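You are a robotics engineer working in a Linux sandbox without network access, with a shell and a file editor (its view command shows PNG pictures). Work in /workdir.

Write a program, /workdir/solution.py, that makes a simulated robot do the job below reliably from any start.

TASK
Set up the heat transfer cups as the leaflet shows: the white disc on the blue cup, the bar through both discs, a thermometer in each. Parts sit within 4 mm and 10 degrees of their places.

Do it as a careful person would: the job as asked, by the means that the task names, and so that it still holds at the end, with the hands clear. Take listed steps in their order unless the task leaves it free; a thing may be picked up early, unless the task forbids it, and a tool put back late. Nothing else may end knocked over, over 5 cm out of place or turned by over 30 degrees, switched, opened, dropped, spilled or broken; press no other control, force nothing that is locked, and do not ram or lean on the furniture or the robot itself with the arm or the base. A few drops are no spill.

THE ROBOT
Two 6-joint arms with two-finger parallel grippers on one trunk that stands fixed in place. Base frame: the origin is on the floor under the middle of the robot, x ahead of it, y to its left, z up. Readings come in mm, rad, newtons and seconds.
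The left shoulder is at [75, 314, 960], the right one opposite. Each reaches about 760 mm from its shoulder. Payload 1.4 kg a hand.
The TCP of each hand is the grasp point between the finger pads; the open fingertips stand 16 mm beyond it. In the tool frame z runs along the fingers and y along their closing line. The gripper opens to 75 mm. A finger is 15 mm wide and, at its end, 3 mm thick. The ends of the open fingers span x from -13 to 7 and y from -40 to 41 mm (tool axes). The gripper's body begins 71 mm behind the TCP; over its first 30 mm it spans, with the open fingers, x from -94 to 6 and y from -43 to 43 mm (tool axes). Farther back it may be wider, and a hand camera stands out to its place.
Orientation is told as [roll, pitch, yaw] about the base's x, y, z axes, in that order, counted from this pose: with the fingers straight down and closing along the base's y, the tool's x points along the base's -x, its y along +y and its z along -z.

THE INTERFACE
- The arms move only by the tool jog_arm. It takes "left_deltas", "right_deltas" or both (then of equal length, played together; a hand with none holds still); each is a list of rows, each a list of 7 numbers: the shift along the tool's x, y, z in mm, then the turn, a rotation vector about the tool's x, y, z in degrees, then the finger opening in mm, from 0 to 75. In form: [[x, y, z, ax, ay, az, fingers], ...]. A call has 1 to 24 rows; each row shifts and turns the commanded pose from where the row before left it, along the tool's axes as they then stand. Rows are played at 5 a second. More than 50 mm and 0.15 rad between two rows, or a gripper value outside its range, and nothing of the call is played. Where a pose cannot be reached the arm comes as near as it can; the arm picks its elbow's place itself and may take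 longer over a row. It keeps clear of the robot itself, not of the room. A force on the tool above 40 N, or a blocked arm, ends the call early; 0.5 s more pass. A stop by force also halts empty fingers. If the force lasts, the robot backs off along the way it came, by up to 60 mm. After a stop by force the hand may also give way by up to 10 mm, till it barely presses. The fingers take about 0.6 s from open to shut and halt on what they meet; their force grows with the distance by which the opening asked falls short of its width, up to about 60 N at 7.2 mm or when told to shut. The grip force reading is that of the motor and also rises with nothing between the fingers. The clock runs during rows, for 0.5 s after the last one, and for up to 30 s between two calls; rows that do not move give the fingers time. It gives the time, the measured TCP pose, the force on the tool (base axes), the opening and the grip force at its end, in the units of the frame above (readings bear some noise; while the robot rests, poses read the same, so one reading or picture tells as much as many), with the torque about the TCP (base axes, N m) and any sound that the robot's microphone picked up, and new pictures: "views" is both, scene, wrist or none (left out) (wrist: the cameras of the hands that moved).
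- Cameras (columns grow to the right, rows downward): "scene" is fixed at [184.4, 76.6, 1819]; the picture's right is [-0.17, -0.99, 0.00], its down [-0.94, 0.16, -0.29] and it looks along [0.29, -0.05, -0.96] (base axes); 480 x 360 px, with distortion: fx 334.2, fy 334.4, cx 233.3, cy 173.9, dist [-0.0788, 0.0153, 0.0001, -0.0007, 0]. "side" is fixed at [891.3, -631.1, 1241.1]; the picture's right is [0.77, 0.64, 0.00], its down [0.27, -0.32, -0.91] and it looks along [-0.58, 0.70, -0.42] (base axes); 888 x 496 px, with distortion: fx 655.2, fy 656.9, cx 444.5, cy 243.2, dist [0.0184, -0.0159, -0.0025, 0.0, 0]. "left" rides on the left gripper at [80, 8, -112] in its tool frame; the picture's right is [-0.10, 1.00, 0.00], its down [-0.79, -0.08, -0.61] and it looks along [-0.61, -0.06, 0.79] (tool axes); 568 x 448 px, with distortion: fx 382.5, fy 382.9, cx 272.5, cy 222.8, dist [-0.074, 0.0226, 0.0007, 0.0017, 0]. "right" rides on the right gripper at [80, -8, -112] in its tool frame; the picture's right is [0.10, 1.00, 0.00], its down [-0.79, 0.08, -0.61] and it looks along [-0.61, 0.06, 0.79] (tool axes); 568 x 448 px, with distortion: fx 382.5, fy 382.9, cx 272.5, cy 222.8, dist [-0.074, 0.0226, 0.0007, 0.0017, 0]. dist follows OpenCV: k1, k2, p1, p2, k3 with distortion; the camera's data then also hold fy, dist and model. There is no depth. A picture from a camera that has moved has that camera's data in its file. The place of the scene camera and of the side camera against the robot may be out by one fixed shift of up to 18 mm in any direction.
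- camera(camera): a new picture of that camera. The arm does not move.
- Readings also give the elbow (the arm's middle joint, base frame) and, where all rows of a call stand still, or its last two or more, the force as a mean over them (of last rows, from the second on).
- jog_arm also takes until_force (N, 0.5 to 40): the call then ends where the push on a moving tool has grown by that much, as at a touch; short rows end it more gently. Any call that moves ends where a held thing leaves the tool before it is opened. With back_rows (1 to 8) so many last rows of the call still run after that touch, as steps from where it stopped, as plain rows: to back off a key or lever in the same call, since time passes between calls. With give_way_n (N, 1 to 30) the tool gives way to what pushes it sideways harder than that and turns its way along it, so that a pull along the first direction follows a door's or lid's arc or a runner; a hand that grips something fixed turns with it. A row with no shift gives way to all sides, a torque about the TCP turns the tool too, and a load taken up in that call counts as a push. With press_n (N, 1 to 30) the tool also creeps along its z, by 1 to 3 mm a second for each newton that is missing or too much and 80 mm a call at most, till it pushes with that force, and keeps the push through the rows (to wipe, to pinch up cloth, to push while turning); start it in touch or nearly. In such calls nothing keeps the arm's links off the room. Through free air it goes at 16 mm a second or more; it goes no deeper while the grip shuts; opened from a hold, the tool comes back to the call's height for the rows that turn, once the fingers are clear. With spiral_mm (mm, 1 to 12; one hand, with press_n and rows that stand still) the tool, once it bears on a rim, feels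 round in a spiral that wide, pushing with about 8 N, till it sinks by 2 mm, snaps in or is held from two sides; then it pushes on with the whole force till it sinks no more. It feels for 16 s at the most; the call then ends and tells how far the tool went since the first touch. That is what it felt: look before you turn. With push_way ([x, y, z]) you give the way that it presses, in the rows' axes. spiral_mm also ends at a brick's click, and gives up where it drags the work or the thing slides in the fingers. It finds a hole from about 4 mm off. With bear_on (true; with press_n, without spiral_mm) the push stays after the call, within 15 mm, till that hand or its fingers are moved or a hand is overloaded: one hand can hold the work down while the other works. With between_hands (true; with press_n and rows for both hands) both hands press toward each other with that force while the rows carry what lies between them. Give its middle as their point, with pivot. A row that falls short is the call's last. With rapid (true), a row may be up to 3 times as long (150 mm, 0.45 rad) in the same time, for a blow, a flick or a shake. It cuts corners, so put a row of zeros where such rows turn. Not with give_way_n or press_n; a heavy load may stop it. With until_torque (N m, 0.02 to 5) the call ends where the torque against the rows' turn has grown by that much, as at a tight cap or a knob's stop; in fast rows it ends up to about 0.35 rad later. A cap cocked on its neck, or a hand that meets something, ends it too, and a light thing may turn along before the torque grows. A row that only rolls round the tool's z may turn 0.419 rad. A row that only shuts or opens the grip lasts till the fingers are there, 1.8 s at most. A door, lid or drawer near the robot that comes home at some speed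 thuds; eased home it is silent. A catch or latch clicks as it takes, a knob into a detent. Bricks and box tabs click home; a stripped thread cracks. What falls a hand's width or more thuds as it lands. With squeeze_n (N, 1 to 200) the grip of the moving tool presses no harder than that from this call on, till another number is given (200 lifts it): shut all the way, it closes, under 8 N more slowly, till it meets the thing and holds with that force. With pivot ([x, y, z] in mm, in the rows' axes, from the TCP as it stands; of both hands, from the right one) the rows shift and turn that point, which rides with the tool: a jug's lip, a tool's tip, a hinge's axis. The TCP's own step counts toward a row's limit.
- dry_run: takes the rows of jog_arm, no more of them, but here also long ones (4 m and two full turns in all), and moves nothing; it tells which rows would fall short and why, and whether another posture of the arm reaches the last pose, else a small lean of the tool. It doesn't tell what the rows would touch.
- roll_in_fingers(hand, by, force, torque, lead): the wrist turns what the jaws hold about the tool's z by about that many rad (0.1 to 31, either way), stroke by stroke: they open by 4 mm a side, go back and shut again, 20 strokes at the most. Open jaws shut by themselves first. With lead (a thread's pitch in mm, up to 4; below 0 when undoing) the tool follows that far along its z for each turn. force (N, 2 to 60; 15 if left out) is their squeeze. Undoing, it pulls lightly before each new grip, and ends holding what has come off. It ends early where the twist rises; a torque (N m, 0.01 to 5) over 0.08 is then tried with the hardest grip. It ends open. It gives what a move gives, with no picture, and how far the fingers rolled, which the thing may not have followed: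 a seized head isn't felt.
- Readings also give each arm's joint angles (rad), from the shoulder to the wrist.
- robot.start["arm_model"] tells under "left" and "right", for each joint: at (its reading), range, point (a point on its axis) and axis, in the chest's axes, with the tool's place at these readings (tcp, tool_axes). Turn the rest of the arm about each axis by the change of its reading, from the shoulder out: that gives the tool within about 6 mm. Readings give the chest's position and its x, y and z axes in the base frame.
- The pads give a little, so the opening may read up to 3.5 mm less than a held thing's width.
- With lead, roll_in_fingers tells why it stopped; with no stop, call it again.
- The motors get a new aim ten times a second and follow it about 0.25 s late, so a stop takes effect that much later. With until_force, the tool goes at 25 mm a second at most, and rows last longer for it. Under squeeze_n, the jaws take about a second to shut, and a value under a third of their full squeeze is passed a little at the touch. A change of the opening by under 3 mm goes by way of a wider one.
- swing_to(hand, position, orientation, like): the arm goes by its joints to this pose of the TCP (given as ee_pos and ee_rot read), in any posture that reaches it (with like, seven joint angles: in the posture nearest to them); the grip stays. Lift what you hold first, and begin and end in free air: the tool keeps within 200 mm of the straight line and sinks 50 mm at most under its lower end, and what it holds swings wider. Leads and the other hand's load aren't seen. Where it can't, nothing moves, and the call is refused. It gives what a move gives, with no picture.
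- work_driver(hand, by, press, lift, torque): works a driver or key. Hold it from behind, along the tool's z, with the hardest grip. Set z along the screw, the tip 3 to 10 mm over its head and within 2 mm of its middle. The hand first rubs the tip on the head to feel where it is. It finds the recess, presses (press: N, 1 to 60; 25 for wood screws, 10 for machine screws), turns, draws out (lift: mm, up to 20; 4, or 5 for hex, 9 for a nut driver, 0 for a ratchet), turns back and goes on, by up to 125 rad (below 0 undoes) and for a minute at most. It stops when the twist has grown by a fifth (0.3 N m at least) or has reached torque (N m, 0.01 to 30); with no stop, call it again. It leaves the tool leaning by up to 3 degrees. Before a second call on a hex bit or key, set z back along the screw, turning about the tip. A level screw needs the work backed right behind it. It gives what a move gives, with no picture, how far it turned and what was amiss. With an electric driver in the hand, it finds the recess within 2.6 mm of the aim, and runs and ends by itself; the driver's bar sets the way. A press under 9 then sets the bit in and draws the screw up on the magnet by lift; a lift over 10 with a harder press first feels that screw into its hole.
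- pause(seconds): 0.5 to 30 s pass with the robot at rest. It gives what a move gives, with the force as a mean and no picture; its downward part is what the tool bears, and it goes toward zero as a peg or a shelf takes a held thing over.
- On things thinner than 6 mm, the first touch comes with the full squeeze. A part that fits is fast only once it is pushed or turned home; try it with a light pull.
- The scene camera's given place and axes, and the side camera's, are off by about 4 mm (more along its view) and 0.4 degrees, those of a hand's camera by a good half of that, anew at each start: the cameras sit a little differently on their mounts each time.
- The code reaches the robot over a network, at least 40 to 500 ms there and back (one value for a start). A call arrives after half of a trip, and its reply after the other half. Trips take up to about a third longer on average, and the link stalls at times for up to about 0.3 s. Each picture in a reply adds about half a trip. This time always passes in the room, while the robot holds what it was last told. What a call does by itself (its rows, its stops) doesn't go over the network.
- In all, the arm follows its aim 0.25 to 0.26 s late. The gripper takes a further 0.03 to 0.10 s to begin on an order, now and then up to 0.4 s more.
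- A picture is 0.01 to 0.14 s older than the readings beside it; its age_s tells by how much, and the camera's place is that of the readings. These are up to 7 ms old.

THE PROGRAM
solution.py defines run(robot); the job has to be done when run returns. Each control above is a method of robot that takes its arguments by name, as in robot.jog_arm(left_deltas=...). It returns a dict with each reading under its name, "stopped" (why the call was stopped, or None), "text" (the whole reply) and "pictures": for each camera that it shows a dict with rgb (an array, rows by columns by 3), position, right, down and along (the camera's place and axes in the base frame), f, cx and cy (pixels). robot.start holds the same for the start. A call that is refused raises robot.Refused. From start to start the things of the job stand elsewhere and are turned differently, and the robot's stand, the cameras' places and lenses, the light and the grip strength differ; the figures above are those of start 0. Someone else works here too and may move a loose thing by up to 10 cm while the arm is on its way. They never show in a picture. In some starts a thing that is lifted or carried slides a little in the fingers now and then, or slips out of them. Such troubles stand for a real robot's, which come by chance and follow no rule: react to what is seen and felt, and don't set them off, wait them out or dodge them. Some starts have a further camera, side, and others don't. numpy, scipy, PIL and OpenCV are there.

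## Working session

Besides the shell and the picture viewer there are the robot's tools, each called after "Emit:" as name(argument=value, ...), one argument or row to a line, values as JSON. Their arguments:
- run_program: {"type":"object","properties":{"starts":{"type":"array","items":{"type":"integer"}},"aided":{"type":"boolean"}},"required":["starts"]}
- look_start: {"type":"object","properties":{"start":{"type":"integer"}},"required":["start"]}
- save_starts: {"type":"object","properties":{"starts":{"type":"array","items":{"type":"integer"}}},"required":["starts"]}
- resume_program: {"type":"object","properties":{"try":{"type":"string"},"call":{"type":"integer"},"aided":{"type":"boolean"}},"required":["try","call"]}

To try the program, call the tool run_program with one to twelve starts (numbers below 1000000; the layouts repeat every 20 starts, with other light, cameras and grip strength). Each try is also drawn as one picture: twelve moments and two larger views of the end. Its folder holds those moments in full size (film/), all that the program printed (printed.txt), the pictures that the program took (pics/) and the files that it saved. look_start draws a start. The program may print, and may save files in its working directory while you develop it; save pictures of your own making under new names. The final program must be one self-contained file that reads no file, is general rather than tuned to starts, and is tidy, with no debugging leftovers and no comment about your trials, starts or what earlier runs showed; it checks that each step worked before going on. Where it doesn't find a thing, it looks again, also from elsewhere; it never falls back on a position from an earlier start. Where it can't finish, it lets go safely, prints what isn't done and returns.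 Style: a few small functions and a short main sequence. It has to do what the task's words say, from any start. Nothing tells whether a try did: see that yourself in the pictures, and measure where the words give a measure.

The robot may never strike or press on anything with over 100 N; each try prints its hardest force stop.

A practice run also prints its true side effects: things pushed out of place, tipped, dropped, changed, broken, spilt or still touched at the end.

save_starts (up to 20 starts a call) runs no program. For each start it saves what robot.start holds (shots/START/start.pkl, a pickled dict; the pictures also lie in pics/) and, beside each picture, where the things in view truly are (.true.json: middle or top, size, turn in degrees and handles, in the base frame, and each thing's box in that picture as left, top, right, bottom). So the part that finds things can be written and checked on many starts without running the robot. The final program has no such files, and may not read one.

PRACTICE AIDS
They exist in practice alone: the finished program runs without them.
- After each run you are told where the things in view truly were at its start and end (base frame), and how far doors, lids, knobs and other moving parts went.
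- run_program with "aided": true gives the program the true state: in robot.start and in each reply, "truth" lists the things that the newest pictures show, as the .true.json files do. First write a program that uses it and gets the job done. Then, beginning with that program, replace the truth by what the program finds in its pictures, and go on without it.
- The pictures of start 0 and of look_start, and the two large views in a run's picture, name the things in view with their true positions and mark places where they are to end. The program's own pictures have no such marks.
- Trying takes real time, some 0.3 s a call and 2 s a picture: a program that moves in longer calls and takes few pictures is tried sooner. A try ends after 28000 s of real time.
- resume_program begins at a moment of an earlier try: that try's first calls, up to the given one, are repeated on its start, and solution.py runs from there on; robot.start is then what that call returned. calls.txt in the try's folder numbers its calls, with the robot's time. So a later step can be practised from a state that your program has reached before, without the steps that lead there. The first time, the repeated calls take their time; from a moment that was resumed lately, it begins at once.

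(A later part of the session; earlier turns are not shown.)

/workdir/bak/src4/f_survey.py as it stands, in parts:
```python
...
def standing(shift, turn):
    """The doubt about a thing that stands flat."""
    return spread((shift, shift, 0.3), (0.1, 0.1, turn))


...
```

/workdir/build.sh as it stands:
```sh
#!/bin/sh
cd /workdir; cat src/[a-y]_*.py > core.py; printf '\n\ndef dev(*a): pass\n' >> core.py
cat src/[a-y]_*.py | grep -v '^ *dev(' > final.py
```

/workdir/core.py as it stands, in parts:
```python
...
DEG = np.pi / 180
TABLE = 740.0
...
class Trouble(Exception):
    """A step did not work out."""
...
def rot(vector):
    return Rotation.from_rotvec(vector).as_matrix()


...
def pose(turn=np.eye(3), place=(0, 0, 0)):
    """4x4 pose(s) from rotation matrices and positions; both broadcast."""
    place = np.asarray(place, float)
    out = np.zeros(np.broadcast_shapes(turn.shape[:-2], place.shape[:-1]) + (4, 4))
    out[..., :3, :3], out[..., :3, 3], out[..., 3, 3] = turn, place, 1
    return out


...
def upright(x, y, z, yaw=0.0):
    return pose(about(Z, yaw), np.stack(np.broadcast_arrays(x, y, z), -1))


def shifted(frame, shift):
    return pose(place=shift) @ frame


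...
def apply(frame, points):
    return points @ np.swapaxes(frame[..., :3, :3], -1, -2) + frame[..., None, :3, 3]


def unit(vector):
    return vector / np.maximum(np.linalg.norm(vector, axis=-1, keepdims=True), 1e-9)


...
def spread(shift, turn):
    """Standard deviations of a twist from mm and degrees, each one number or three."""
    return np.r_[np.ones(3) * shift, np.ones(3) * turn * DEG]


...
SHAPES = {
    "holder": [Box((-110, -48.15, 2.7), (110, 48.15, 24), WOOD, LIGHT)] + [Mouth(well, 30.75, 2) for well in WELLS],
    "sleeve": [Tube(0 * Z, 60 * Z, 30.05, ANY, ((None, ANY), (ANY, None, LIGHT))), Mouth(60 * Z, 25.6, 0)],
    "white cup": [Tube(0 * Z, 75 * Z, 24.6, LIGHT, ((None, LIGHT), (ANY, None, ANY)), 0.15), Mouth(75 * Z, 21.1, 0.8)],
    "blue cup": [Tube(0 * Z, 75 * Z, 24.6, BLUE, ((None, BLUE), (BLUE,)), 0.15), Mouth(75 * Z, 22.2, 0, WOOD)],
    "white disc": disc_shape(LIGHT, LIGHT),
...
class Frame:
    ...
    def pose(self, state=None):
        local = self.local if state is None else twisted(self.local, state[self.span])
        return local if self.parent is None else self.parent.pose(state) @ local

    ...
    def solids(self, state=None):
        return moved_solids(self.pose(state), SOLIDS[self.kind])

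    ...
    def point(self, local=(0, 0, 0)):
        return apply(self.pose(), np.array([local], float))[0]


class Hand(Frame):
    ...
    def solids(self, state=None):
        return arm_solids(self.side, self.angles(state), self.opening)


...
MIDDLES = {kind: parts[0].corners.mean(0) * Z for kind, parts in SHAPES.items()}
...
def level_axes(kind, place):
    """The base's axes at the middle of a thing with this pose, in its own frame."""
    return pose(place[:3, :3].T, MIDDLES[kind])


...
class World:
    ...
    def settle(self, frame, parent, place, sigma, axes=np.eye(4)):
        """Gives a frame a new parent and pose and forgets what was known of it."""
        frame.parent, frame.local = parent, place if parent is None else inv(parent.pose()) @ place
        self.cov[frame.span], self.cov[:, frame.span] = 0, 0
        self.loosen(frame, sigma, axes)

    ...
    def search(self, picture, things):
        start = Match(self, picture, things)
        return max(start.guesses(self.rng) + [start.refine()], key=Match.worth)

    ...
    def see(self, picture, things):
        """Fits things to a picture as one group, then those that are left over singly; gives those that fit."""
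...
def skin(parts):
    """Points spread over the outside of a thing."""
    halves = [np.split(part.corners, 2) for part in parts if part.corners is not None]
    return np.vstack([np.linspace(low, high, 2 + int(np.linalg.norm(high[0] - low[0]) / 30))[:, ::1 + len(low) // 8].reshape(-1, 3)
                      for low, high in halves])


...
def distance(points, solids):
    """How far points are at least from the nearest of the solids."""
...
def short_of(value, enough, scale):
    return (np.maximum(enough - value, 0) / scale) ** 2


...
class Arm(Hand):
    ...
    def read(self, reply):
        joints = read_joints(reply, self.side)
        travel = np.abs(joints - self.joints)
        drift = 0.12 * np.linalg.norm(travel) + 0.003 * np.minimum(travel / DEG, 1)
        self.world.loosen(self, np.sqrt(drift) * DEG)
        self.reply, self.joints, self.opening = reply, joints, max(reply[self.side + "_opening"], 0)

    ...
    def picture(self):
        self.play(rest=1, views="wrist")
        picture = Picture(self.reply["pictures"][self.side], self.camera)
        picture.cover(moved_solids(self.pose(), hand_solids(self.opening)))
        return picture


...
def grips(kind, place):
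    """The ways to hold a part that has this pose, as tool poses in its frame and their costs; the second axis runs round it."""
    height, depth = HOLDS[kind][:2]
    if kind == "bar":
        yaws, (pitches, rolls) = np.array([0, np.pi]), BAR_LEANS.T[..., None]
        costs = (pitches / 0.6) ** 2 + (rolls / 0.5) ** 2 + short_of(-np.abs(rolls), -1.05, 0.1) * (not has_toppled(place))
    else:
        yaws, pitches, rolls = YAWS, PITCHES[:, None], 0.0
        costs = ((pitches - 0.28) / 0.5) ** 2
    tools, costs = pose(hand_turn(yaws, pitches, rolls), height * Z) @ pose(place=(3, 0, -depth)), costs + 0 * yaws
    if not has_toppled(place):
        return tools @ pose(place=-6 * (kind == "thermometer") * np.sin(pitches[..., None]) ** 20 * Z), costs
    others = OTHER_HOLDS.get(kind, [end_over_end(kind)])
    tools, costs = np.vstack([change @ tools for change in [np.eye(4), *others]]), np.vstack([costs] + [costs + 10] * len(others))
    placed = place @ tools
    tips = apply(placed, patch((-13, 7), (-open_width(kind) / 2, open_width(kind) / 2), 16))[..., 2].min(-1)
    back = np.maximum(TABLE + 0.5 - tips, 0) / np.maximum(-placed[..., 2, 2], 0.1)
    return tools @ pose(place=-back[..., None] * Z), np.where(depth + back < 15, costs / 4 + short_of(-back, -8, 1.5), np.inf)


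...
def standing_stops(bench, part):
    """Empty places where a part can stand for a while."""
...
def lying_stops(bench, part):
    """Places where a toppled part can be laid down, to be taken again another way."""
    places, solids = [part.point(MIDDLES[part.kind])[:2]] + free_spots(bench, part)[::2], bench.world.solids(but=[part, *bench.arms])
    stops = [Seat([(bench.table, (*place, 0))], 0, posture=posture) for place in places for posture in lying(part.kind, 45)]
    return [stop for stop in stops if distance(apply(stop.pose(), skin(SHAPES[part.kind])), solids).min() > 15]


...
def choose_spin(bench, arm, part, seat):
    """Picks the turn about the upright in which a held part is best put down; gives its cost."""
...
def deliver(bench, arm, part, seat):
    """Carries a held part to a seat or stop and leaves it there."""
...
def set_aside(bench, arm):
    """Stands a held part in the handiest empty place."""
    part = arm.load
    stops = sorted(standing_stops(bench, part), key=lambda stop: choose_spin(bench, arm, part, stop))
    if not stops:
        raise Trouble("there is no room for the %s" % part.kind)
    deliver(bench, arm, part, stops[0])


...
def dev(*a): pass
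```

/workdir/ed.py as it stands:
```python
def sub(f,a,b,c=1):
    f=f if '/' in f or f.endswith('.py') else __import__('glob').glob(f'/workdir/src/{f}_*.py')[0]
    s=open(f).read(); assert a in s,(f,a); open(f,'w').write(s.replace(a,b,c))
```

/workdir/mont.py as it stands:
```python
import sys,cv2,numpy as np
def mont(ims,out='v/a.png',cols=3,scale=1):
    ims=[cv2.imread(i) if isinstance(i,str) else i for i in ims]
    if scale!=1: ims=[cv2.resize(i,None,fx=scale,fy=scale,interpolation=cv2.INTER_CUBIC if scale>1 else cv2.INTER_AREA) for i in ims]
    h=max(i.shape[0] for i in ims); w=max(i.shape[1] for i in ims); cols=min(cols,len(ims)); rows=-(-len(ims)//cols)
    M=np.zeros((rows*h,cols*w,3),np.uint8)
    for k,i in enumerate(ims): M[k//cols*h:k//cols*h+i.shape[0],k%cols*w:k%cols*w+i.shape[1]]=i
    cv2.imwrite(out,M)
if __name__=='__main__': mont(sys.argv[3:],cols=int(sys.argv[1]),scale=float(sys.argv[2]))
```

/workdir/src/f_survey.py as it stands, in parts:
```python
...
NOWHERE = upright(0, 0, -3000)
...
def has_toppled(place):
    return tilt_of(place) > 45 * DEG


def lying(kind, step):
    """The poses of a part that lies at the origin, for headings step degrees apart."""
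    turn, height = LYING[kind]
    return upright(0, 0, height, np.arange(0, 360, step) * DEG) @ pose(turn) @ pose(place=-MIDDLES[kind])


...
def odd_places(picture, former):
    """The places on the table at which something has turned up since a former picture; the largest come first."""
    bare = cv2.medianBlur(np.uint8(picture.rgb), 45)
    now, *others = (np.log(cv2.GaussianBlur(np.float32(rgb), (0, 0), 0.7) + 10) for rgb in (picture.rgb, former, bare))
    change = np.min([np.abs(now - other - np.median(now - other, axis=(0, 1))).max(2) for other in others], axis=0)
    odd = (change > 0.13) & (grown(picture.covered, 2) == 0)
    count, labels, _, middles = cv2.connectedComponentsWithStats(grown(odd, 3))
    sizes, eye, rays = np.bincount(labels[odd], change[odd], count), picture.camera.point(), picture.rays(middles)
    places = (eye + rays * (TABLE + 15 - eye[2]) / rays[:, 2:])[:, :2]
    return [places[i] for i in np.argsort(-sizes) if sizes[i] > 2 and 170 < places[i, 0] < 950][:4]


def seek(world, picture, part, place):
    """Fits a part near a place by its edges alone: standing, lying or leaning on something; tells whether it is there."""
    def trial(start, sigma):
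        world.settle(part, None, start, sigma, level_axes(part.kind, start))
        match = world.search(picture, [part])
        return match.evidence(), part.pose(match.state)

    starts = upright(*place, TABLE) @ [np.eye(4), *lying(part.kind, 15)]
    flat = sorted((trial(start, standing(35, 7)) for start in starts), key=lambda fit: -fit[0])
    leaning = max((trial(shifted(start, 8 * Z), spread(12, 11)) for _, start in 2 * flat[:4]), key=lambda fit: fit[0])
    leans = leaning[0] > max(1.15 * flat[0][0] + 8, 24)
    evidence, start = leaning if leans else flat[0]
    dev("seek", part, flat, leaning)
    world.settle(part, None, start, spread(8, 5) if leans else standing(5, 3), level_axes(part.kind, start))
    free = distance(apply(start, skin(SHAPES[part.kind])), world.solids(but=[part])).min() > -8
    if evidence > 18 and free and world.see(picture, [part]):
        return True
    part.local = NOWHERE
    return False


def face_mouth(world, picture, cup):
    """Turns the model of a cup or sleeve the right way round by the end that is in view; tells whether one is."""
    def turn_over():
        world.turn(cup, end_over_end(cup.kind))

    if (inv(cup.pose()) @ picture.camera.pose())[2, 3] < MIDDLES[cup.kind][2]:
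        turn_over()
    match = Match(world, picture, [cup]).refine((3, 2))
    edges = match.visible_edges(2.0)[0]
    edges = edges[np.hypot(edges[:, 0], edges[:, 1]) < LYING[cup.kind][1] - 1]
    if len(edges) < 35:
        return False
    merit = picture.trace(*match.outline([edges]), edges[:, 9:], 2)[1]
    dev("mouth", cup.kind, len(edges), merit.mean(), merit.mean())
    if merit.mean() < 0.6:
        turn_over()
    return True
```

```bash
cd /workdir && for s in 90 91 92 107; do echo "#### $s"; sed -n '/DROP/,$p' runs/018_start$s/log.txt | grep -vE 'trim|lower|File|\^|~' | cut -c1-230 | head -40; done
```

```text
#### 90
DROP bar [ 589.9 -117.5  861.3] after call 303
TROUBLE c305 test drop @ ['deliver:1824', 'travel:73']
pic 66 c313 t807 left [0.81 s5] hol 0.82/143,whi 0.89/128,sle 0.86/85
  seek bar 9 [756.8  -0.5 750.2] az 78 tilt 87; 4 [771.3  53.7 750.2] az -108 tilt 87; 15 [780.6  27.1 746.2] az 161 tilt 87;
   truth [([749.0, 53.0, 794.0], 76.0, 141)]
pic 67 c313 t807 left 
pic 68 c315 t830 left [0.79 s8] hol 0.81/285,whi 0.89/122,bli 0.96/71,sle 0.69/96,sle 0.83/88
  seek bar 18 [516.4  -8.2 750.2] az -24 tilt 87; 10 [503.2  14.1 750.2] az 155 tilt 87; 18 [517.6   2.5 778.4] az 154 tilt 86;
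   truth [([749.0, 53.0, 794.0], 76.0, 141)]
pic 69 c315 t830 left [0.66 s0] bar 0.92/37
pic 70 c317 t851 left [0.76 s13] hol 0.82/291,whi 0.84/146,bli 0.97/60,sle 0.66/95,sle 0.73/98 | [0.67 s3] bar 0.89/50
TROUBLE c317 the bar is out of reach @ ['plan_move:1574']
pic 71 c319 t857 left [0.76 s14] hol 0.83/287,whi 0.86/144,bli 0.94/60,sle 0.63/90,sle 0.72/98 | [0.68 s2] bar 0.89/49
TROUBLE c319 the bar is out of reach @ ['plan_move:1574']
pic 72 c321 t862 left [0.77 s14] hol 0.83/287,whi 0.86/144,bli 0.96/61,sle 0.66/91,sle 0.74/98 | [0.68 s1] bar 0.90/49
TROUBLE c321 the bar is out of reach @ ['plan_move:1574']
pic 73 c323 t868 left [0.77 s14] hol 0.83/288,whi 0.85/144,bli 0.97/60,sle 0.64/89,sle 0.75/98 | [0.68 s1] bar 0.89/50
TROUBLE c323 the bar is out of reach @ ['plan_move:1574']
Traceback (most recent call last):
core.Trouble: the bar is out of reach

#### 91
DROP bar [482.4  16.7 889.4] after call 263
  TEXT 264 None ['heard: thud']
TROUBLE c265 test drop @ ['deliver:1824', 'travel:73']
pic 61 c274 t748 right [0.77 s10] hol 0.84/136,whi 0.77/51,bli 0.85/77,sle 0.80/64 | NO[0.13 s0] sle 0.27/15 | [0.85 s2] sta 0.92/204
  seek bar 8 [692.7  -6.1 750.2] az 42 tilt 87; 3 [670.2 -27.  750.2] az -136 tilt 87; 27 [693.3  -4.5 768.1] az 41 tilt 82;
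   truth [([644.0, -56.0, 796.0], -73.0, 147)]
pic 62 c274 t748 right 
pic 63 c278 t785 left 
  seek bar 1 [109.2 829.3 750.2] az -2 tilt 87; -3 [ 97.4 827.8 750.2] az -179 tilt 87; 16 [121.2 828.5 776.4] az -88 tilt 96;
   truth [([644.0, -56.0, 796.0], -73.0, 147)]
pic 64 c278 t785 left 
pic 65 c283 t822 right [0.83 s5] hol 0.92/40,whi 0.92/104,bli 0.90/154,sle 0.74/32,sle 0.67/37 | [0.82 s3] sta 0.93/142 | [0.70 s1] blo 0.90/54
  seek bar 14 [586.4 -99.8 750. ] az -80 tilt 87; 4 [652.3 -95.3 750.2] az 104 tilt 87; 25 [ 595.5 -106.6  735.4] az -84 tilt 82;
   truth [([644.0, -56.0, 796.0], -73.0, 147)]
pic 66 c283 t822 right 
pic 67 c288 t860 left 
  seek bar 9 [136.5 774.1 750.2] az -0 tilt 87; 3 [133.6 775.  750.3] az -178 tilt 87; 29 [134.7 763.8 766.5] az 2 tilt 93;
   truth [([644.0, -56.0, 796.0], -73.0, 147)]
pic 68 c288 t860 left [0.48 s1] bar 0.52/196
  missing bar
pic 69 c290 t881 left NO[0.16 s7] bar 0.21/217
pic 70 c295 t899 right [0.75 s5] hol 0.77/108,bli 0.88/83,sle 0.79/68 | NO[0.29 s2] whi 0.59/16 | NO[0.18 s1] sle 0.37/14 | [0.86 s1] sta 0.93/192
  seek bar 16 [ 589.1 -114.   749.9] az 104 tilt 87; 11 [584.3 -90.8 749.9] az -80 tilt 87; 56 [ 566.3 -111.   775.8] az -79 tilt 90;
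   truth [([644.0, -56.0, 796.0], -73.0, 147)]
pic 71 c295 t899 right [0.60 s9] bar 0.68/196
  missing bar
pic 72 c297 t925 right [0.67 s2] hol 0.80/50,sle 0.87/20 | [0.83 s2] sta 0.93/134 | NO[0.33 s49] bar 0.57/156
pic 73 c303 t950 right [0.74 s4] hol 0.76/113,bli 0.89/80,sle 0.76/67 | NO[0.22 s2] whi 0.50/13 | NO[0.18 s1] sle 0.38/14 | [0.86 s1] sta 0.93/192
  seek bar 14 [583.8 -91.2 749.9] az -80 tilt 87; 10 [ 588.3 -114.1  749.9] az 103 tilt 87; 48 [589.2 -88.7 732.4] az -79 tilt 89;
   truth [([644.0, -56.0, 796.0], -73.0, 147)]
pic 74 c303 t950 right 
pic 75 c307 t987 left 
  seek bar 4 [129.3 932.4 750.2] az 91 tilt 87; -0 [212.4 914.5 750.2] az -93 tilt 87; 27 [ 93.  819.9 767.1] az -1 tilt 90;
   truth [([644.0, -56.0, 796.0], -73.0, 147)]
pic 76 c307 t987 left [0.48 s5] bar 0.53/241
  missing bar
pic 77 c309 t1013 left NO[0.21 s7] bar 0.25/225
pic 78 c314 t1032 right [0.74 s6] hol 0.76/114,whi 0.65/18,bli 0.88/83,sle 0.76/69 | NO[0.16 s0] sle 0.34/14 | [0.87 s0] sta 0.94/192
  seek bar 5 [686.3 -46.5 750.2] az -93 tilt 87; 4 [696.6 -18.2 750.2] az 34 tilt 87; 33 [678.4 -29.6 775.8] az 32 tilt 78;
   truth [([644.0, -56.0, 796.0], -73.0, 147)]
#### 92
DROP thermometer [ 469.9 -208.3  812.5] after call 313
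TROUBLE c315 test drop @ ['deliver:1824', 'travel:73']
  slid block 0.56 0.68 [ 4.2  1.9 -0.   0.  -0.1  1.7]
pic 75 c323 t834 right [0.70 s8] sta 0.87/75 | [0.68 s9] blo 0.76/130,the 0.79/57
  seek thermometer 33 [ 505.3 -308.   745.4] az -93 tilt 89; 22 [ 505.8 -297.1  745.4] az 88 tilt 89; 33 [ 505.7 -307.4  744.9] az -92 tilt 91;
   truth [([495.0, -308.0, 783.0], 66.0, 114), ([545.0, -260.0, 848.0], -81.0, 2)]
pic 76 c323 t834 right 
  slid stand 0.69 0.81 [-4.7  1.1  0.  -0.   0.  -0.9]
pic 77 c325 t854 right [0.62 s6] hol 0.77/74 | [0.81 s1] sta 0.89/157 | [0.67 s12] blo 0.79/146,the 0.65/54
  seek thermometer 8 [ 525.5 -310.3  745.4] az 73 tilt 89; 8 [ 508.9 -255.5  844.5] az 77 tilt 0; 18 [ 518.8 -321.8  748.4] az -112 tilt 86;
   truth [([495.0, -308.0, 783.0], 66.0, 114), ([545.0, -260.0, 848.0], -81.0, 2)]
pic 78 c325 t854 right 
pic 79 c327 t870 right [0.73 s2] sta 0.87/85 | [0.67 s5] blo 0.76/164
  seek thermometer 25 [ 517.9 -314.3  745.4] az 77 tilt 89; 22 [ 516.6 -319.7  745.4] az -106 tilt 89; 29 [ 519.6 -316.4  743.1] az 86 tilt 78;
   truth [([495.0, -308.0, 783.0], 66.0, 114), ([545.0, -260.0, 848.0], -81.0, 2)]
pic 80 c327 t870 right 
pic 81 c330 t891 right [0.84 s1] sta 0.92/166 | [0.72 s2] blo 0.87/116,the 0.65/62
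  seek thermometer 6 [ 528.5 -205.7  745.4] az -93 tilt 89; 3 [ 528.4 -209.7  745.4] az 88 tilt 89; 11 [ 534.  -176.3  739.3] az -90 tilt 94;
   truth [([495.0, -308.0, 783.0], 66.0, 114), ([545.0, -260.0, 848.0], -81.0, 2)]
pic 82 c330 t891 right 
pic 83 c335 t922 left [0.75 s9] hol 0.81/137,whi 0.86/93,sle 0.73/89
  seek thermometer 0 [428.6 145.1 745.4] az 175 tilt 89; -3 [439.2 143.8 745.4] az -4 tilt 89; 8 [423.7 145.1 746.1] az 170 tilt 78;
   truth [([495.0, -308.0, 783.0], 66.0, 114), ([545.0, -260.0, 848.0], -81.0, 2)]
pic 84 c335 t922 left 
pic 85 c340 t954 right [0.77 s1] sta 0.88/105 | [0.69 s1] blo 0.75/160,the 0.72/48
  seek thermometer 10 [ 513.6 -309.3  745.4] az -102 tilt 89; 3 [ 528.2 -232.6  745.4] az 80 tilt 89; 16 [ 516.1 -311.4  742. ] az -97 tilt 95;
   truth [([495.0, -308.0, 783.0], 66.0, 114), ([545.0, -260.0, 848.0], -81.0, 2)]
pic 86 c340 t954 right 
pic 87 c346 t986 left [0.73 s8] hol 0.85/191,bli 0.72/103,sle 0.67/87,bar 0.76/32 | [0.58 s1] sta 0.82/38
  seek thermometer 15 [326.6  40.8 745.4] az 86 tilt 89; 8 [321.9 -16.  745.4] az -94 tilt 89; 20 [321.8  42.6 752.1] az 85 tilt 89;
   truth [([495.0, -308.0, 783.0], 66.0, 114), ([545.0, -260.0, 848.0], -81.0, 2)]
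pic 88 c346 t986 left 
pic 89 c349 t1004 left [0.76 s3] hol 0.87/141,sle 0.68/27 | [0.63 s1] sta 0.86/43
  seek thermometer 13 [646.3   1.6 745.4] az -94 tilt 89; 8 [644.3  -0.9 745.4] az 86 tilt 89; 52 [644.6   5.6 751.4] az -94 tilt 91;
   truth [([495.0, -308.0, 783.0], 66.0, 114), ([545.0, -260.0, 848.0], -81.0, 2)]
pic 90 c349 t1004 left [0.68 s0] the 0.76/127
pic 91 c351 t1018 left [0.67 s0] the 0.74/143
TROUBLE c351 the thermometer is out of reach @ ['plan_move:1574']
pic 92 c353 t1028 left [0.68 s1] the 0.76/143
TROUBLE c353 the thermometer is out of reach @ ['plan_move:1574']
#### 107
DROP thermometer [ 512.4 -301.4  827.5] after call 341
TROUBLE c343 test drop @ ['deliver:1824', 'travel:73']
pic 78 c351 t903 right [0.82 s1] sta 0.96/87 | [0.61 s14] blo 0.74/129 | NO[0.29 s0] the 0.66/12
  seek thermometer 32 [ 527.7 -399.2  745.4] az -127 tilt 89; 23 [ 533.  -392.   745.4] az 55 tilt 89; 35 [ 531.7 -399.6  741.3] az -125 tilt 92;
   truth [([503.0, -389.0, 784.0], 53.0, 114), ([568.0, -352.0, 848.0], -91.0, 2)]
pic 79 c351 t903 right 
pic 80 c356 t935 left [0.71 s15] hol 0.84/264,whi 0.74/55,bli 0.67/64,sle 0.63/81,sle 0.74/62,bar 0.67/38
  seek thermometer 28 [452.9  11.6 745.4] az 152 tilt 89; 25 [462.9   7.  745.4] az -27 tilt 89; 26 [462.5   9.1 751.9] az 154 tilt 94;
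   truth [([503.0, -389.0, 784.0], 53.0, 114), ([568.0, -352.0, 848.0], -91.0, 2)]
pic 81 c356 t935 left [0.64 s0] the 0.78/65
pic 82 c361 t969 right [0.73 s14] hol 0.78/267,whi 0.86/131,bli 0.99/19,sle 0.61/43,sle 0.80/90,bar 0.49/49
pic 83 c363 t977 right [0.76 s14] hol 0.86/201,whi 0.90/75,bli 0.73/36,sle 0.55/30,sle 0.83/71,bar 0.58/44 | NO[0.22 s0] the 0.43/16
pic 84 c370 t1001 right [0.81 s1] sta 0.96/86 | [0.60 s8] blo 0.71/129
  seek thermometer 33 [ 527.8 -399.1  745.4] az -127 tilt 89; 26 [ 505.8 -436.6  745.4] az 55 tilt 89; 36 [ 531.5 -399.9  741.2] az -124 tilt 92;
   truth [([503.0, -389.0, 784.0], 53.0, 114), ([568.0, -352.0, 848.0], -91.0, 2)]
pic 85 c370 t1001 right 
pic 86 c375 t1032 left [0.73 s11] hol 0.84/268,whi 0.68/51,bli 0.72/68,sle 0.68/82,sle 0.75/66,bar 0.65/39
  seek thermometer 27 [453.   11.6 745.4] az 152 tilt 89; 22 [462.8   6.9 745.4] az -27 tilt 89; 29 [453.7  16.4 758.2] az 154 tilt 94;
   truth [([503.0, -389.0, 784.0], 53.0, 114), ([568.0, -352.0, 848.0], -91.0, 2)]
pic 87 c375 t1032 left [0.62 s0] the 0.76/65
pic 88 c380 t1061 right [0.75 s10] hol 0.86/255,whi 0.81/131,bli 0.93/17,sle 0.59/49,sle 0.76/96,bar 0.52/55
pic 89 c382 t1066 right [0.75 s10] hol 0.85/254,whi 0.82/131,bli 0.93/21,sle 0.66/51,sle 0.75/95,bar 0.53/54
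pic 90 c388 t1087 right [0.81 s1] sta 0.96/86 | [0.64 s5] blo 0.71/130
  seek thermometer 35 [ 527.6 -399.   745.4] az -127 tilt 89; 23 [ 532.2 -392.5  745.4] az 55 tilt 89; 38 [ 530.9 -400.   741.3] az -125 tilt 91;
   truth [([503.0, -389.0, 784.0], 53.0, 114), ([568.0, -352.0, 848.0], -91.0, 2)]
pic 91 c388 t1087 right 
pic 92 c393 t1116 left [0.72 s20] hol 0.84/268,whi 0.70/44,bli 0.72/67,sle 0.67/83,sle 0.77/79,bar 0.66/37
  seek thermometer 27 [452.9  11.1 745.4] az 152 tilt 89; 21 [479.5  -2.9 745.4] az -27 tilt 89; 34 [447.4  19.1 757.6] az 155 tilt 98;
   truth [([503.0, -389.0, 784.0], 53.0, 114), ([568.0, -352.0, 848.0], -91.0, 2)]
pic 93 c393 t1116 left [0.63 s0] the 0.77/65
pic 94 c398 t1147 right [0.70 s11] hol 0.81/282,whi 0.80/117,bli 0.75/79,sle 0.55/101,sle 0.79/90,bar 0.58/105
TROUBLE c398 the thermometer is not recognised @ ['locate:1418']
pic 95 c400 t1153 right [0.74 s16] hol 0.81/262,whi 0.86/135,bli 0.99/21,sle 0.62/43,sle 0.80/90,bar 0.48/49
pic 96 c402 t1161 right [0.76 s15] hol 0.86/201,whi 0.89/75,bli 0.73/37,sle 0.53/31,sle 0.85/70,bar 0.60/43 | NO[0.28 s2] the 0.46/25
pic 97 c409 t1184 right [0.81 s2] sta 0.96/87 | [0.64 s5] blo 0.71/130,the 0.88/13
  seek thermometer 33 [ 527.3 -399.5  745.4] az -127 tilt 89; 23 [ 520.7 -408.6  745.4] az 55 tilt 89; 35 [ 531.7 -400.1  740.7] az -125 tilt 91;
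   truth [([503.0, -389.0, 784.0], 53.0, 114), ([568.0, -352.0, 848.0], -91.0, 2)]
pic 98 c409 t1184 right 
pic 99 c414 t1214 left [0.73 s7] hol 0.84/265,whi 0.68/51,bli 0.71/66,sle 0.66/82,sle 0.75/62,bar 0.67/40
  seek thermometer 28 [452.8  11.1 745.4] az 152 tilt 89; 23 [462.7   6.4 745.4] az -27 tilt 89; 28 [455.6  13.6 754.3] az 154 tilt 96;
```

```bash
cd /workdir && python mont.py 2 0.55 runs/018_start90/o066.jpg runs/018_start91/o061.jpg runs/018_start92/o075.jpg runs/018_start107/o078.jpg
```

```text
(no output)
```

View /workdir/v/a.png

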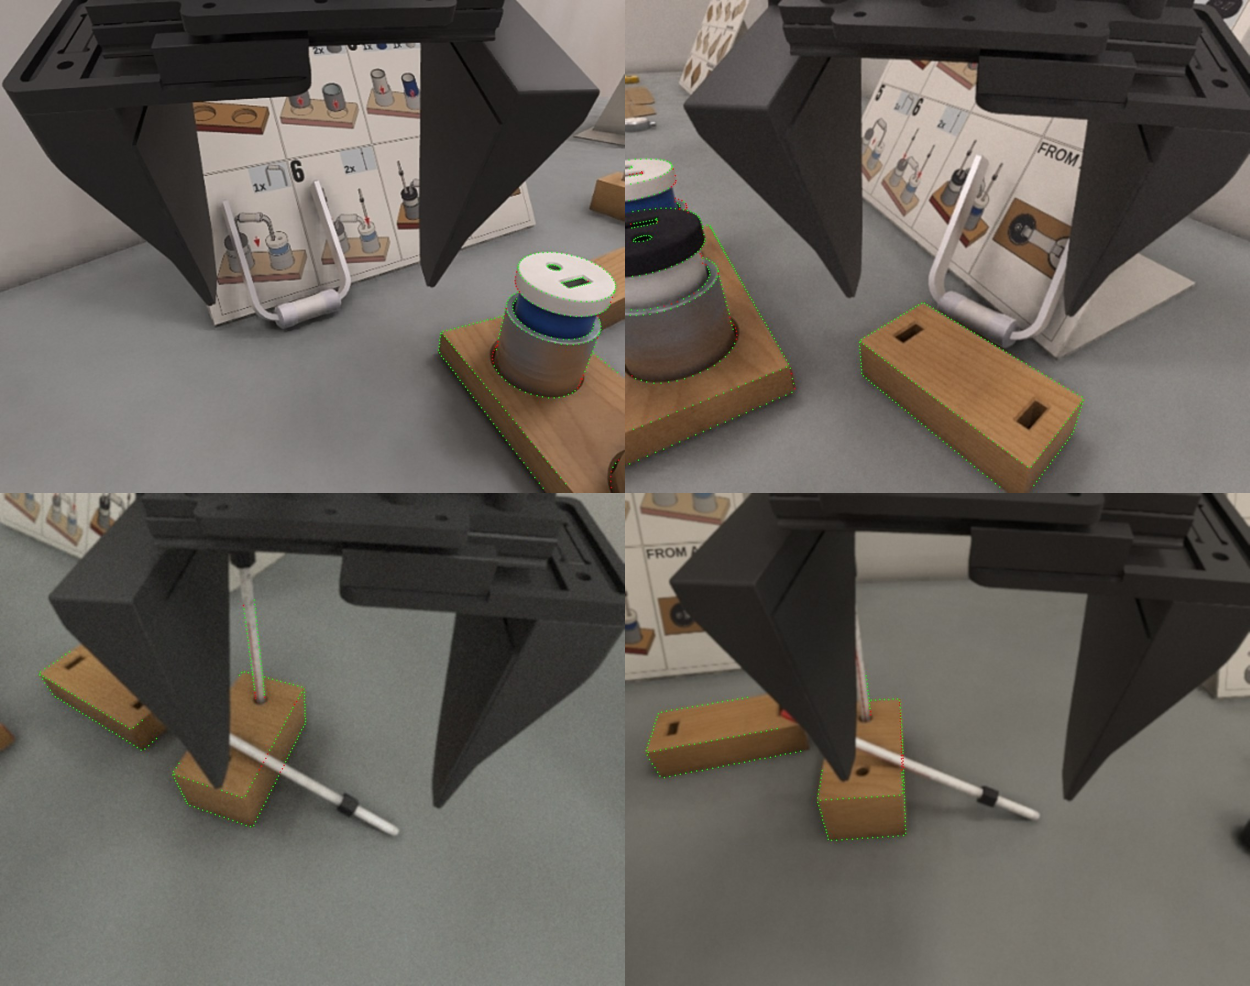

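```bash
cd /workdir && cat t24.py; cat ed.py; cat chk.py; grep -c seek runs/01[4-8]*/log.txt | grep -v ':0'
```

```text
from t23 import *
ims=[]
def dev2(t,*a):
    dev(t,*a)
    if t=='seek': print('   ',*[f'{e:.0f} {apply(p,MIDDLES[a[0].kind][None])[0].round()} az {np.degrees(np.arctan2(p[1,2],p[0,2])):.0f} t{tilt_of(p)/DEG:.0f};' for e,p in [a[1][0],a[2]]],end=' ')
    if t=='mouth': print('mouth',a[1],'%.2f'%a[2],end=' ')
core.dev=dev2
for d,kind,truth,pics,scenes in cases(sorted(glob.glob('runs/017_*'))):
    if sys.argv[1:] and d[-2:] not in sys.argv: continue
    print(d[-2:],kind,truth)
    for n in pics[:4]:
        b,arm,pic,things=get(d[5:],n); relook(b,arm,pic,things)
        part=[t for t in b.find(kind) if t in b.missing or t in b.fallen][-1]; part.local=NOWHERE; pic.cover(b.world.solids(but=[arm]))
        eye=arm.camera.pose(); ax=arm.pose()[:3,:3]@SIGHT; pl=(eye[:3,3]+ax*(TABLE-eye[2,3])/ax[2])[:2]
        near=[t[0][:2] for t in truth if np.linalg.norm(pl-t[0][:2])<130 and t[0][2]<779]
        if near: pl=near[0]+np.array([12,-9])
        t0=time.time(); print('  ',n,'NEAR' if near else 'far',end=''); r=seek(b.world,pic,part,pl)
        if r and kind not in PLAY: print(face_mouth(b.world,get(d[5:],n)[2].__class__(arm.reply['pictures'][arm.side],arm.camera),part),'az %.0f t%.0f'%(np.degrees(np.arctan2(*part.pose()[1::-1,2])),tilt_of(part.pose())/DEG),end=' ')
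        print(r,'%.0fs'%(time.time()-t0),flush=True)
def sub(f,a,b,c=1):
    f=f if '/' in f or f.endswith('.py') else __import__('glob').glob(f'/workdir/src/{f}_*.py')[0]
    s=open(f).read(); assert a in s,(f,a); open(f,'w').write(s.replace(a,b,c))
"""stdin lines: name hx hy yaw | sle sle | whc | bli(x y yaw) | blc | whi(x y yaw) | bar(x y yaw) | the the"""
import sys,numpy as np
def check(l):
    n,*v=l.split(); v=list(map(float,v)); h=np.array(v[:2]); yaw=v[2]; a=np.radians(yaw); u=np.array([np.cos(a),np.sin(a)])
    e=lambda i,d: np.linalg.norm(np.array(v[i:i+2])-h-d*u); b=lambda i,d: min(e(i,d),e(i,-d)); w=lambda x,p: (x+p/2)%p-p/2
    r=dict(s1=b(3,55),wc=e(5,-55),bd=e(7,-55),s2=b(10,55),bc=e(12,55),wd=e(14,55),bar=e(17,0),t1=b(20,65),t2=b(22,65))
    print(n,' '.join(f'{k} {x:.1f}' for k,x in r.items()),'| turn',w(v[9]-yaw,360),w(v[16]-yaw-180,360),w(v[19]-yaw,180),'| MAX %.1f'%max(r.values()))
for l in sys.stdin:
    if l.strip(): check(l)
runs/017_start72/log.txt:1
runs/017_start73/log.txt:1
runs/017_start74/log.txt:56
runs/017_start75/log.txt:3
runs/017_start76/log.txt:1
runs/017_start77/log.txt:3
runs/017_start78/log.txt:1
runs/017_start79/log.txt:1
runs/017_start81/log.txt:7
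runs/017_start82/log.txt:7
runs/017_start83/log.txt:21
runs/018_start107/log.txt:18
runs/018_start84/log.txt:2
runs/018_start85/log.txt:11
runs/018_start86/log.txt:3
runs/018_start87/log.txt:2
runs/018_start88/log.txt:2
runs/018_start89/log.txt:2
runs/018_start90/log.txt:2
runs/018_start91/log.txt:14
runs/018_start92/log.txt:8
runs/018_start93/log.txt:1
```

```bash
cd /workdir && cat t23.py; cat t25.py | head -30
```

```text
# replay of odd_places / seek on the drop runs
from off import *
import re
def cases(runs):
  for d in runs:
    L=open(d+'/log.txt').read().split('\n'); first=True
    scenes=sorted(glob.glob(d+'/pics/*scene.json')); t=[]
    for i,l in enumerate(L):
        if l.startswith('DROP') or l.startswith('TROUBLE') and 'left the tool' in l: t.append(i)
    for i in t:
        js=[j for j in range(i,len(L)) if L[j].startswith('  seek')]
        nxt=[j for j in range(i,len(L)) if L[j].startswith('PLAN')]
        if not js or nxt and nxt[0]<js[0]: continue
        kind=re.match(r'  seek ([a-z ]+?) -?\d',L[js[0]]).group(1); truth=eval(L[js[0]+1].split('truth')[1])
        pics=[int(L[j-1].split()[1]) for j in js if (not nxt or j<nxt[0]) and L[j-1].startswith('pic ') and L[j-1].split()[1].isdigit()]
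        yield d,kind,truth,pics,scenes
if __name__=='__main__':
  for d,kind,truth,pics,scenes in cases(sorted(glob.glob('runs/017_*'))):
    b,arm,pic,things=get(d[5:],pics[0])
    import hashlib
    def rd(f): 
        j=json.load(open(f)); j['rgb']=cv2.imread(f[:-4]+'png')[...,::-1]; return j
    mine=[f for f in sorted(glob.glob(d+'/pics/*.png')) if arm.side in f and np.abs(cv2.imread(f)[...,::-1].astype(np.float32)-pic.rgb).max()==0][0] if 1 else 0
    n=int(os.path.basename(mine)[:3]); sc=[f for f in scenes if int(os.path.basename(f)[:3])<n][-1]
    for a in b.arms: a.joints=PARKING[a.side]-a.offsets
    p=Picture(rd(sc),b.scene); p.cover(b.world.solids())
    print(d[-2:],kind,[t[0] for t in truth],np.round(odd_places(p,rd(scenes[1])['rgb'])).tolist(),flush=True)
from off import *
def dev2(t,*a):
    dev(t,*a)
    if t=='mouth': R.append((a[0],a[1],round(a[2],2),round(a[3],2)))
core.dev=dev2
def go(run,n,kinds):
    if not os.path.exists(f'runs/{run}/b{n:03d}.pkl'): return
    b,arm,pic,things=get(run,n); relook(b,arm,pic,things)
    for t in things:
        if t.kind in kinds and t.parent is None and t not in b.missing and 150<np.linalg.norm(t.point()-arm.camera.point())<400 and pic.inside(pic.project(apply(inv(arm.camera.pose()),t.point()[None])),100)[0]: face_mouth(b.world,pic,t)
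R=[]
for run,ns,k in (('017_start73',(31,32),'sleeve'),('017_start75',(44,45,46),'white cup'),('017_start81',(37,38,39),'sleeve')):
    for n in ns: go(run,n,[k])
L=open('runs/017_start82/log.txt').read().split('\n'); i=[j for j,l in enumerate(L) if 'seek white cup 66' in l][0]; n=int(L[i-1].split()[1])
for m in (n,n+1,n+2): go('017_start82',m,['white cup'])
print('closed',R); R=[]
for d in sorted(glob.glob('runs/016_*'))+sorted(glob.glob('runs/017_start7[6-9]')):
    L=open(d+'/log.txt').read().split('\n')
    for j,l in enumerate(L):
        if l.startswith(('PLAN sleeve','PLAN white cup','PLAN blue cup')):
            n=[int(x.split()[1]) for x in L[:j] if x.startswith('pic ') and x.split()[1].isdigit()][-1]; go(d[5:],n,[l[5:l.index(' [')]])
for k in ('sleeve','white cup','blue cup'): print(k,sorted(r[2] for r in R if r[0]==k))
```

```bash
cd /workdir && cp -r src bak/src7 && cat > /tmp/e1.py <<'E'
from ed import sub
s=open('src/f_survey.py').read()
a=s.index('def seek('); b=s.index('def face_mouth')
new='''def propped(kind, place, angle, eye):
    """The pose of a lying part that is seen in the same direction, but leans by this angle on something."""
    middle = apply(place, MIDDLES[kind][None])[0]
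    place = pose(rot(angle * unit(np.cross(place[:3, 2], Z))), middle) @ shifted(place, -middle)
    rise = TABLE - apply(place, skin(SHAPES[kind]))[:, 2].min()
    return shifted(place, (eye - middle) * rise / (eye - middle)[2])


def seek(world, picture, part, place):
    """Fits a part near a place by its edges alone: standing, lying or leaning on something; tells whether it is there."""
    def trial(start, sigma):
        world.settle(part, None, start, sigma, level_axes(kind, start))
        match = world.search(picture, [part])
        return match.evidence(), part.pose(match.state)

    def best(fits, farthest):
        points = np.array([apply(end, np.vstack([skin(SHAPES[kind]), MIDDLES[kind]])) for _, end in fits])
        gaps, lowest = distance(points, world.solids(but=[part])).min(1), points[..., 2].min(1) - TABLE
        evidence = [evidence for evidence, _ in fits] * (gaps > -8) * (gaps < farthest) * (lowest > -12)
        return evidence.max(), fits[evidence.argmax()][1]

    kind, eye = part.kind, picture.camera.point()
    flat = [trial(start, standing(35, 7)) for start in upright(*place, TABLE) @ [np.eye(4), *lying(kind, 15)]]
    leaning = [trial(propped(kind, start, angle * DEG, eye), spread(12, 11))
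               for _, start in sorted(flat, key=lambda fit: -fit[0])[:5] for angle in (-22, 0, 22)]
    flat, leaning = best(flat, np.inf), best(leaning, 20)
    leans = leaning[0] > max(1.15 * flat[0] + 8, 24)
    evidence, start = leaning if leans else flat
    dev("seek", part, [flat], leaning)
    world.settle(part, None, start, spread(10, 7) if leans else standing(5, 3), level_axes(kind, start))
    if evidence > 18 and world.see(picture, [part]):
        return True
    part.local = NOWHERE
    return False


'''
open('src/f_survey.py','w').write(s[:a]+new+s[b:])
sub('f','and 170 < places[i, 0] < 950][:4]','and 170 < places[i, 0] < 950 and abs(places[i, 1]) < 700][:4]')
sub('j','''    return tools @ pose(place=-back[..., None] * Z), np.where(depth + back < 15, costs / 4 + short_of(-back, -8, 1.5), np.inf)''',
'''    fit = depth + back < 15
    return tools @ pose(place=-(fit * back)[..., None] * Z), np.where(fit, costs / 4 + short_of(-back, -8, 1.5), np.inf)''')
sub('k','''    """Stands a held part in the handiest empty place."""
    part = arm.load
    stops = sorted(standing_stops(bench, part), key=lambda stop: choose_spin(bench, arm, part, stop))
    if not stops:
        raise Trouble("there is no room for the %s" % part.kind)
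    deliver(bench, arm, part, stops[0])''','''    """Stands a held part in the handiest empty place; one that was found lying may be laid down again."""
    part = arm.load
    stops = standing_stops(bench, part) + (lying_stops(bench, part) if part in bench.fallen else [])
    if not stops:
        raise Trouble("there is no room for the %s" % part.kind)
    deliver(bench, arm, part, min(stops, key=lambda stop: choose_spin(bench, arm, part, stop) + 30 * has_toppled(stop.posture)))''')
E
PYTHONPATH=. python /tmp/e1.py && ./build.sh && sed -i "s/glob.glob('runs\/017_\*'))):\$/glob.glob('runs\/01[78]_*'))):/" t24.py && grep -n glob t24.py && sed -i 's/for n in pics\[:4\]/for n in pics[:3]/; s/t\[0\]\[2\]<779/t[0][2]<797/' t24.py && export OMP_NUM_THREADS=1 OPENBLAS_NUM_THREADS=1 && timeout 560 python t24.py 85 88 92 07 90 91 93 2>&1 | tail -50
```

```text
8:for d,kind,truth,pics,scenes in cases(sorted(glob.glob('runs/01[78]_*'))):
07 thermometer [([503.0, -389.0, 784.0], 53.0, 114), ([568.0, -352.0, 848.0], -91.0, 2)]
   78 NEAR    1 [ 559. -372.  745.] az -1 t89; 36 [ 534. -401.  738.] az -128 t88; True 9s
   80 far    28 [453.  12. 745.] az 152 t89; 51 [450.  22. 767.] az 154 t92; True 9s
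   84 NEAR    5 [ 513. -372.  745.] az 179 t89; 38 [ 504. -393.  773.] az -106 t112; True 10s
85 sleeve [([596.0, 270.0, 770.0], 124.0, 0), ([588.0, 393.0, 770.0], 142.0, 90)]
   8 NEAR    32 [595. 399. 770.] az -129 t90; 0 [596. 280. 774.] az -37 t8; mouth 98 0.32 True az 51 t90 True 9s
88 sleeve [([231.0, 246.0, 770.0], 114.0, 0), ([303.0, 353.0, 770.0], 129.0, 90)]
   12 NEAR    52 [298. 354. 770.] az -141 t90; 0 [226. 246. 771.] az -36 t3; False az -141 t90 True 9s
90 bar [([749.0, 53.0, 794.0], 76.0, 141)]
   66 NEAR    -0 [796.  24. 789.] az 46 t0; 0 [740.  90. 772.] az -106 t97; False 18s
   68 far    18 [516.  -8. 750.] az -24 t87; 17 [514.   9. 787.] az -26 t93; True 23s
91 bar [([644.0, -56.0, 796.0], -73.0, 147)]
   61 NEAR    -0 [689. -12. 789.] az -50 t0; -0 [660. -31. 797.] az 40 t81; False 24s
   63 far    2 [109. 829. 750.] az -2 t87; -0 [ 88. 817. 774.] az 3 t94; False 24s
   65 NEAR    -0 [636. -94. 789.] az 118 t0; 2 [625. -73. 789.] az 91 t100; False 21s
92 thermometer [([495.0, -308.0, 783.0], 66.0, 114), ([545.0, -260.0, 848.0], -81.0, 2)]
   75 NEAR    0 [ 517. -276.  845.] az -49 t0; 53 [ 490. -314.  775.] az -80 t113; True 11s
   77 NEAR    19 [ 521. -324.  745.] az -109 t89; 18 [ 495. -313.  774.] az -89 t107; True 8s
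   79 NEAR    12 [ 569. -291.  745.] az -171 t89; 49 [ 490. -316.  775.] az -81 t114; True 8s
93 thermometer [([525.0, 148.0, 860.0], -109.0, 2), ([461.0, -30.0, 745.0], 65.0, 89)]
   101 NEAR    50 [459. -35. 745.] az 155 t89; 52 [458. -36. 748.] az 156 t87; True 9s
```

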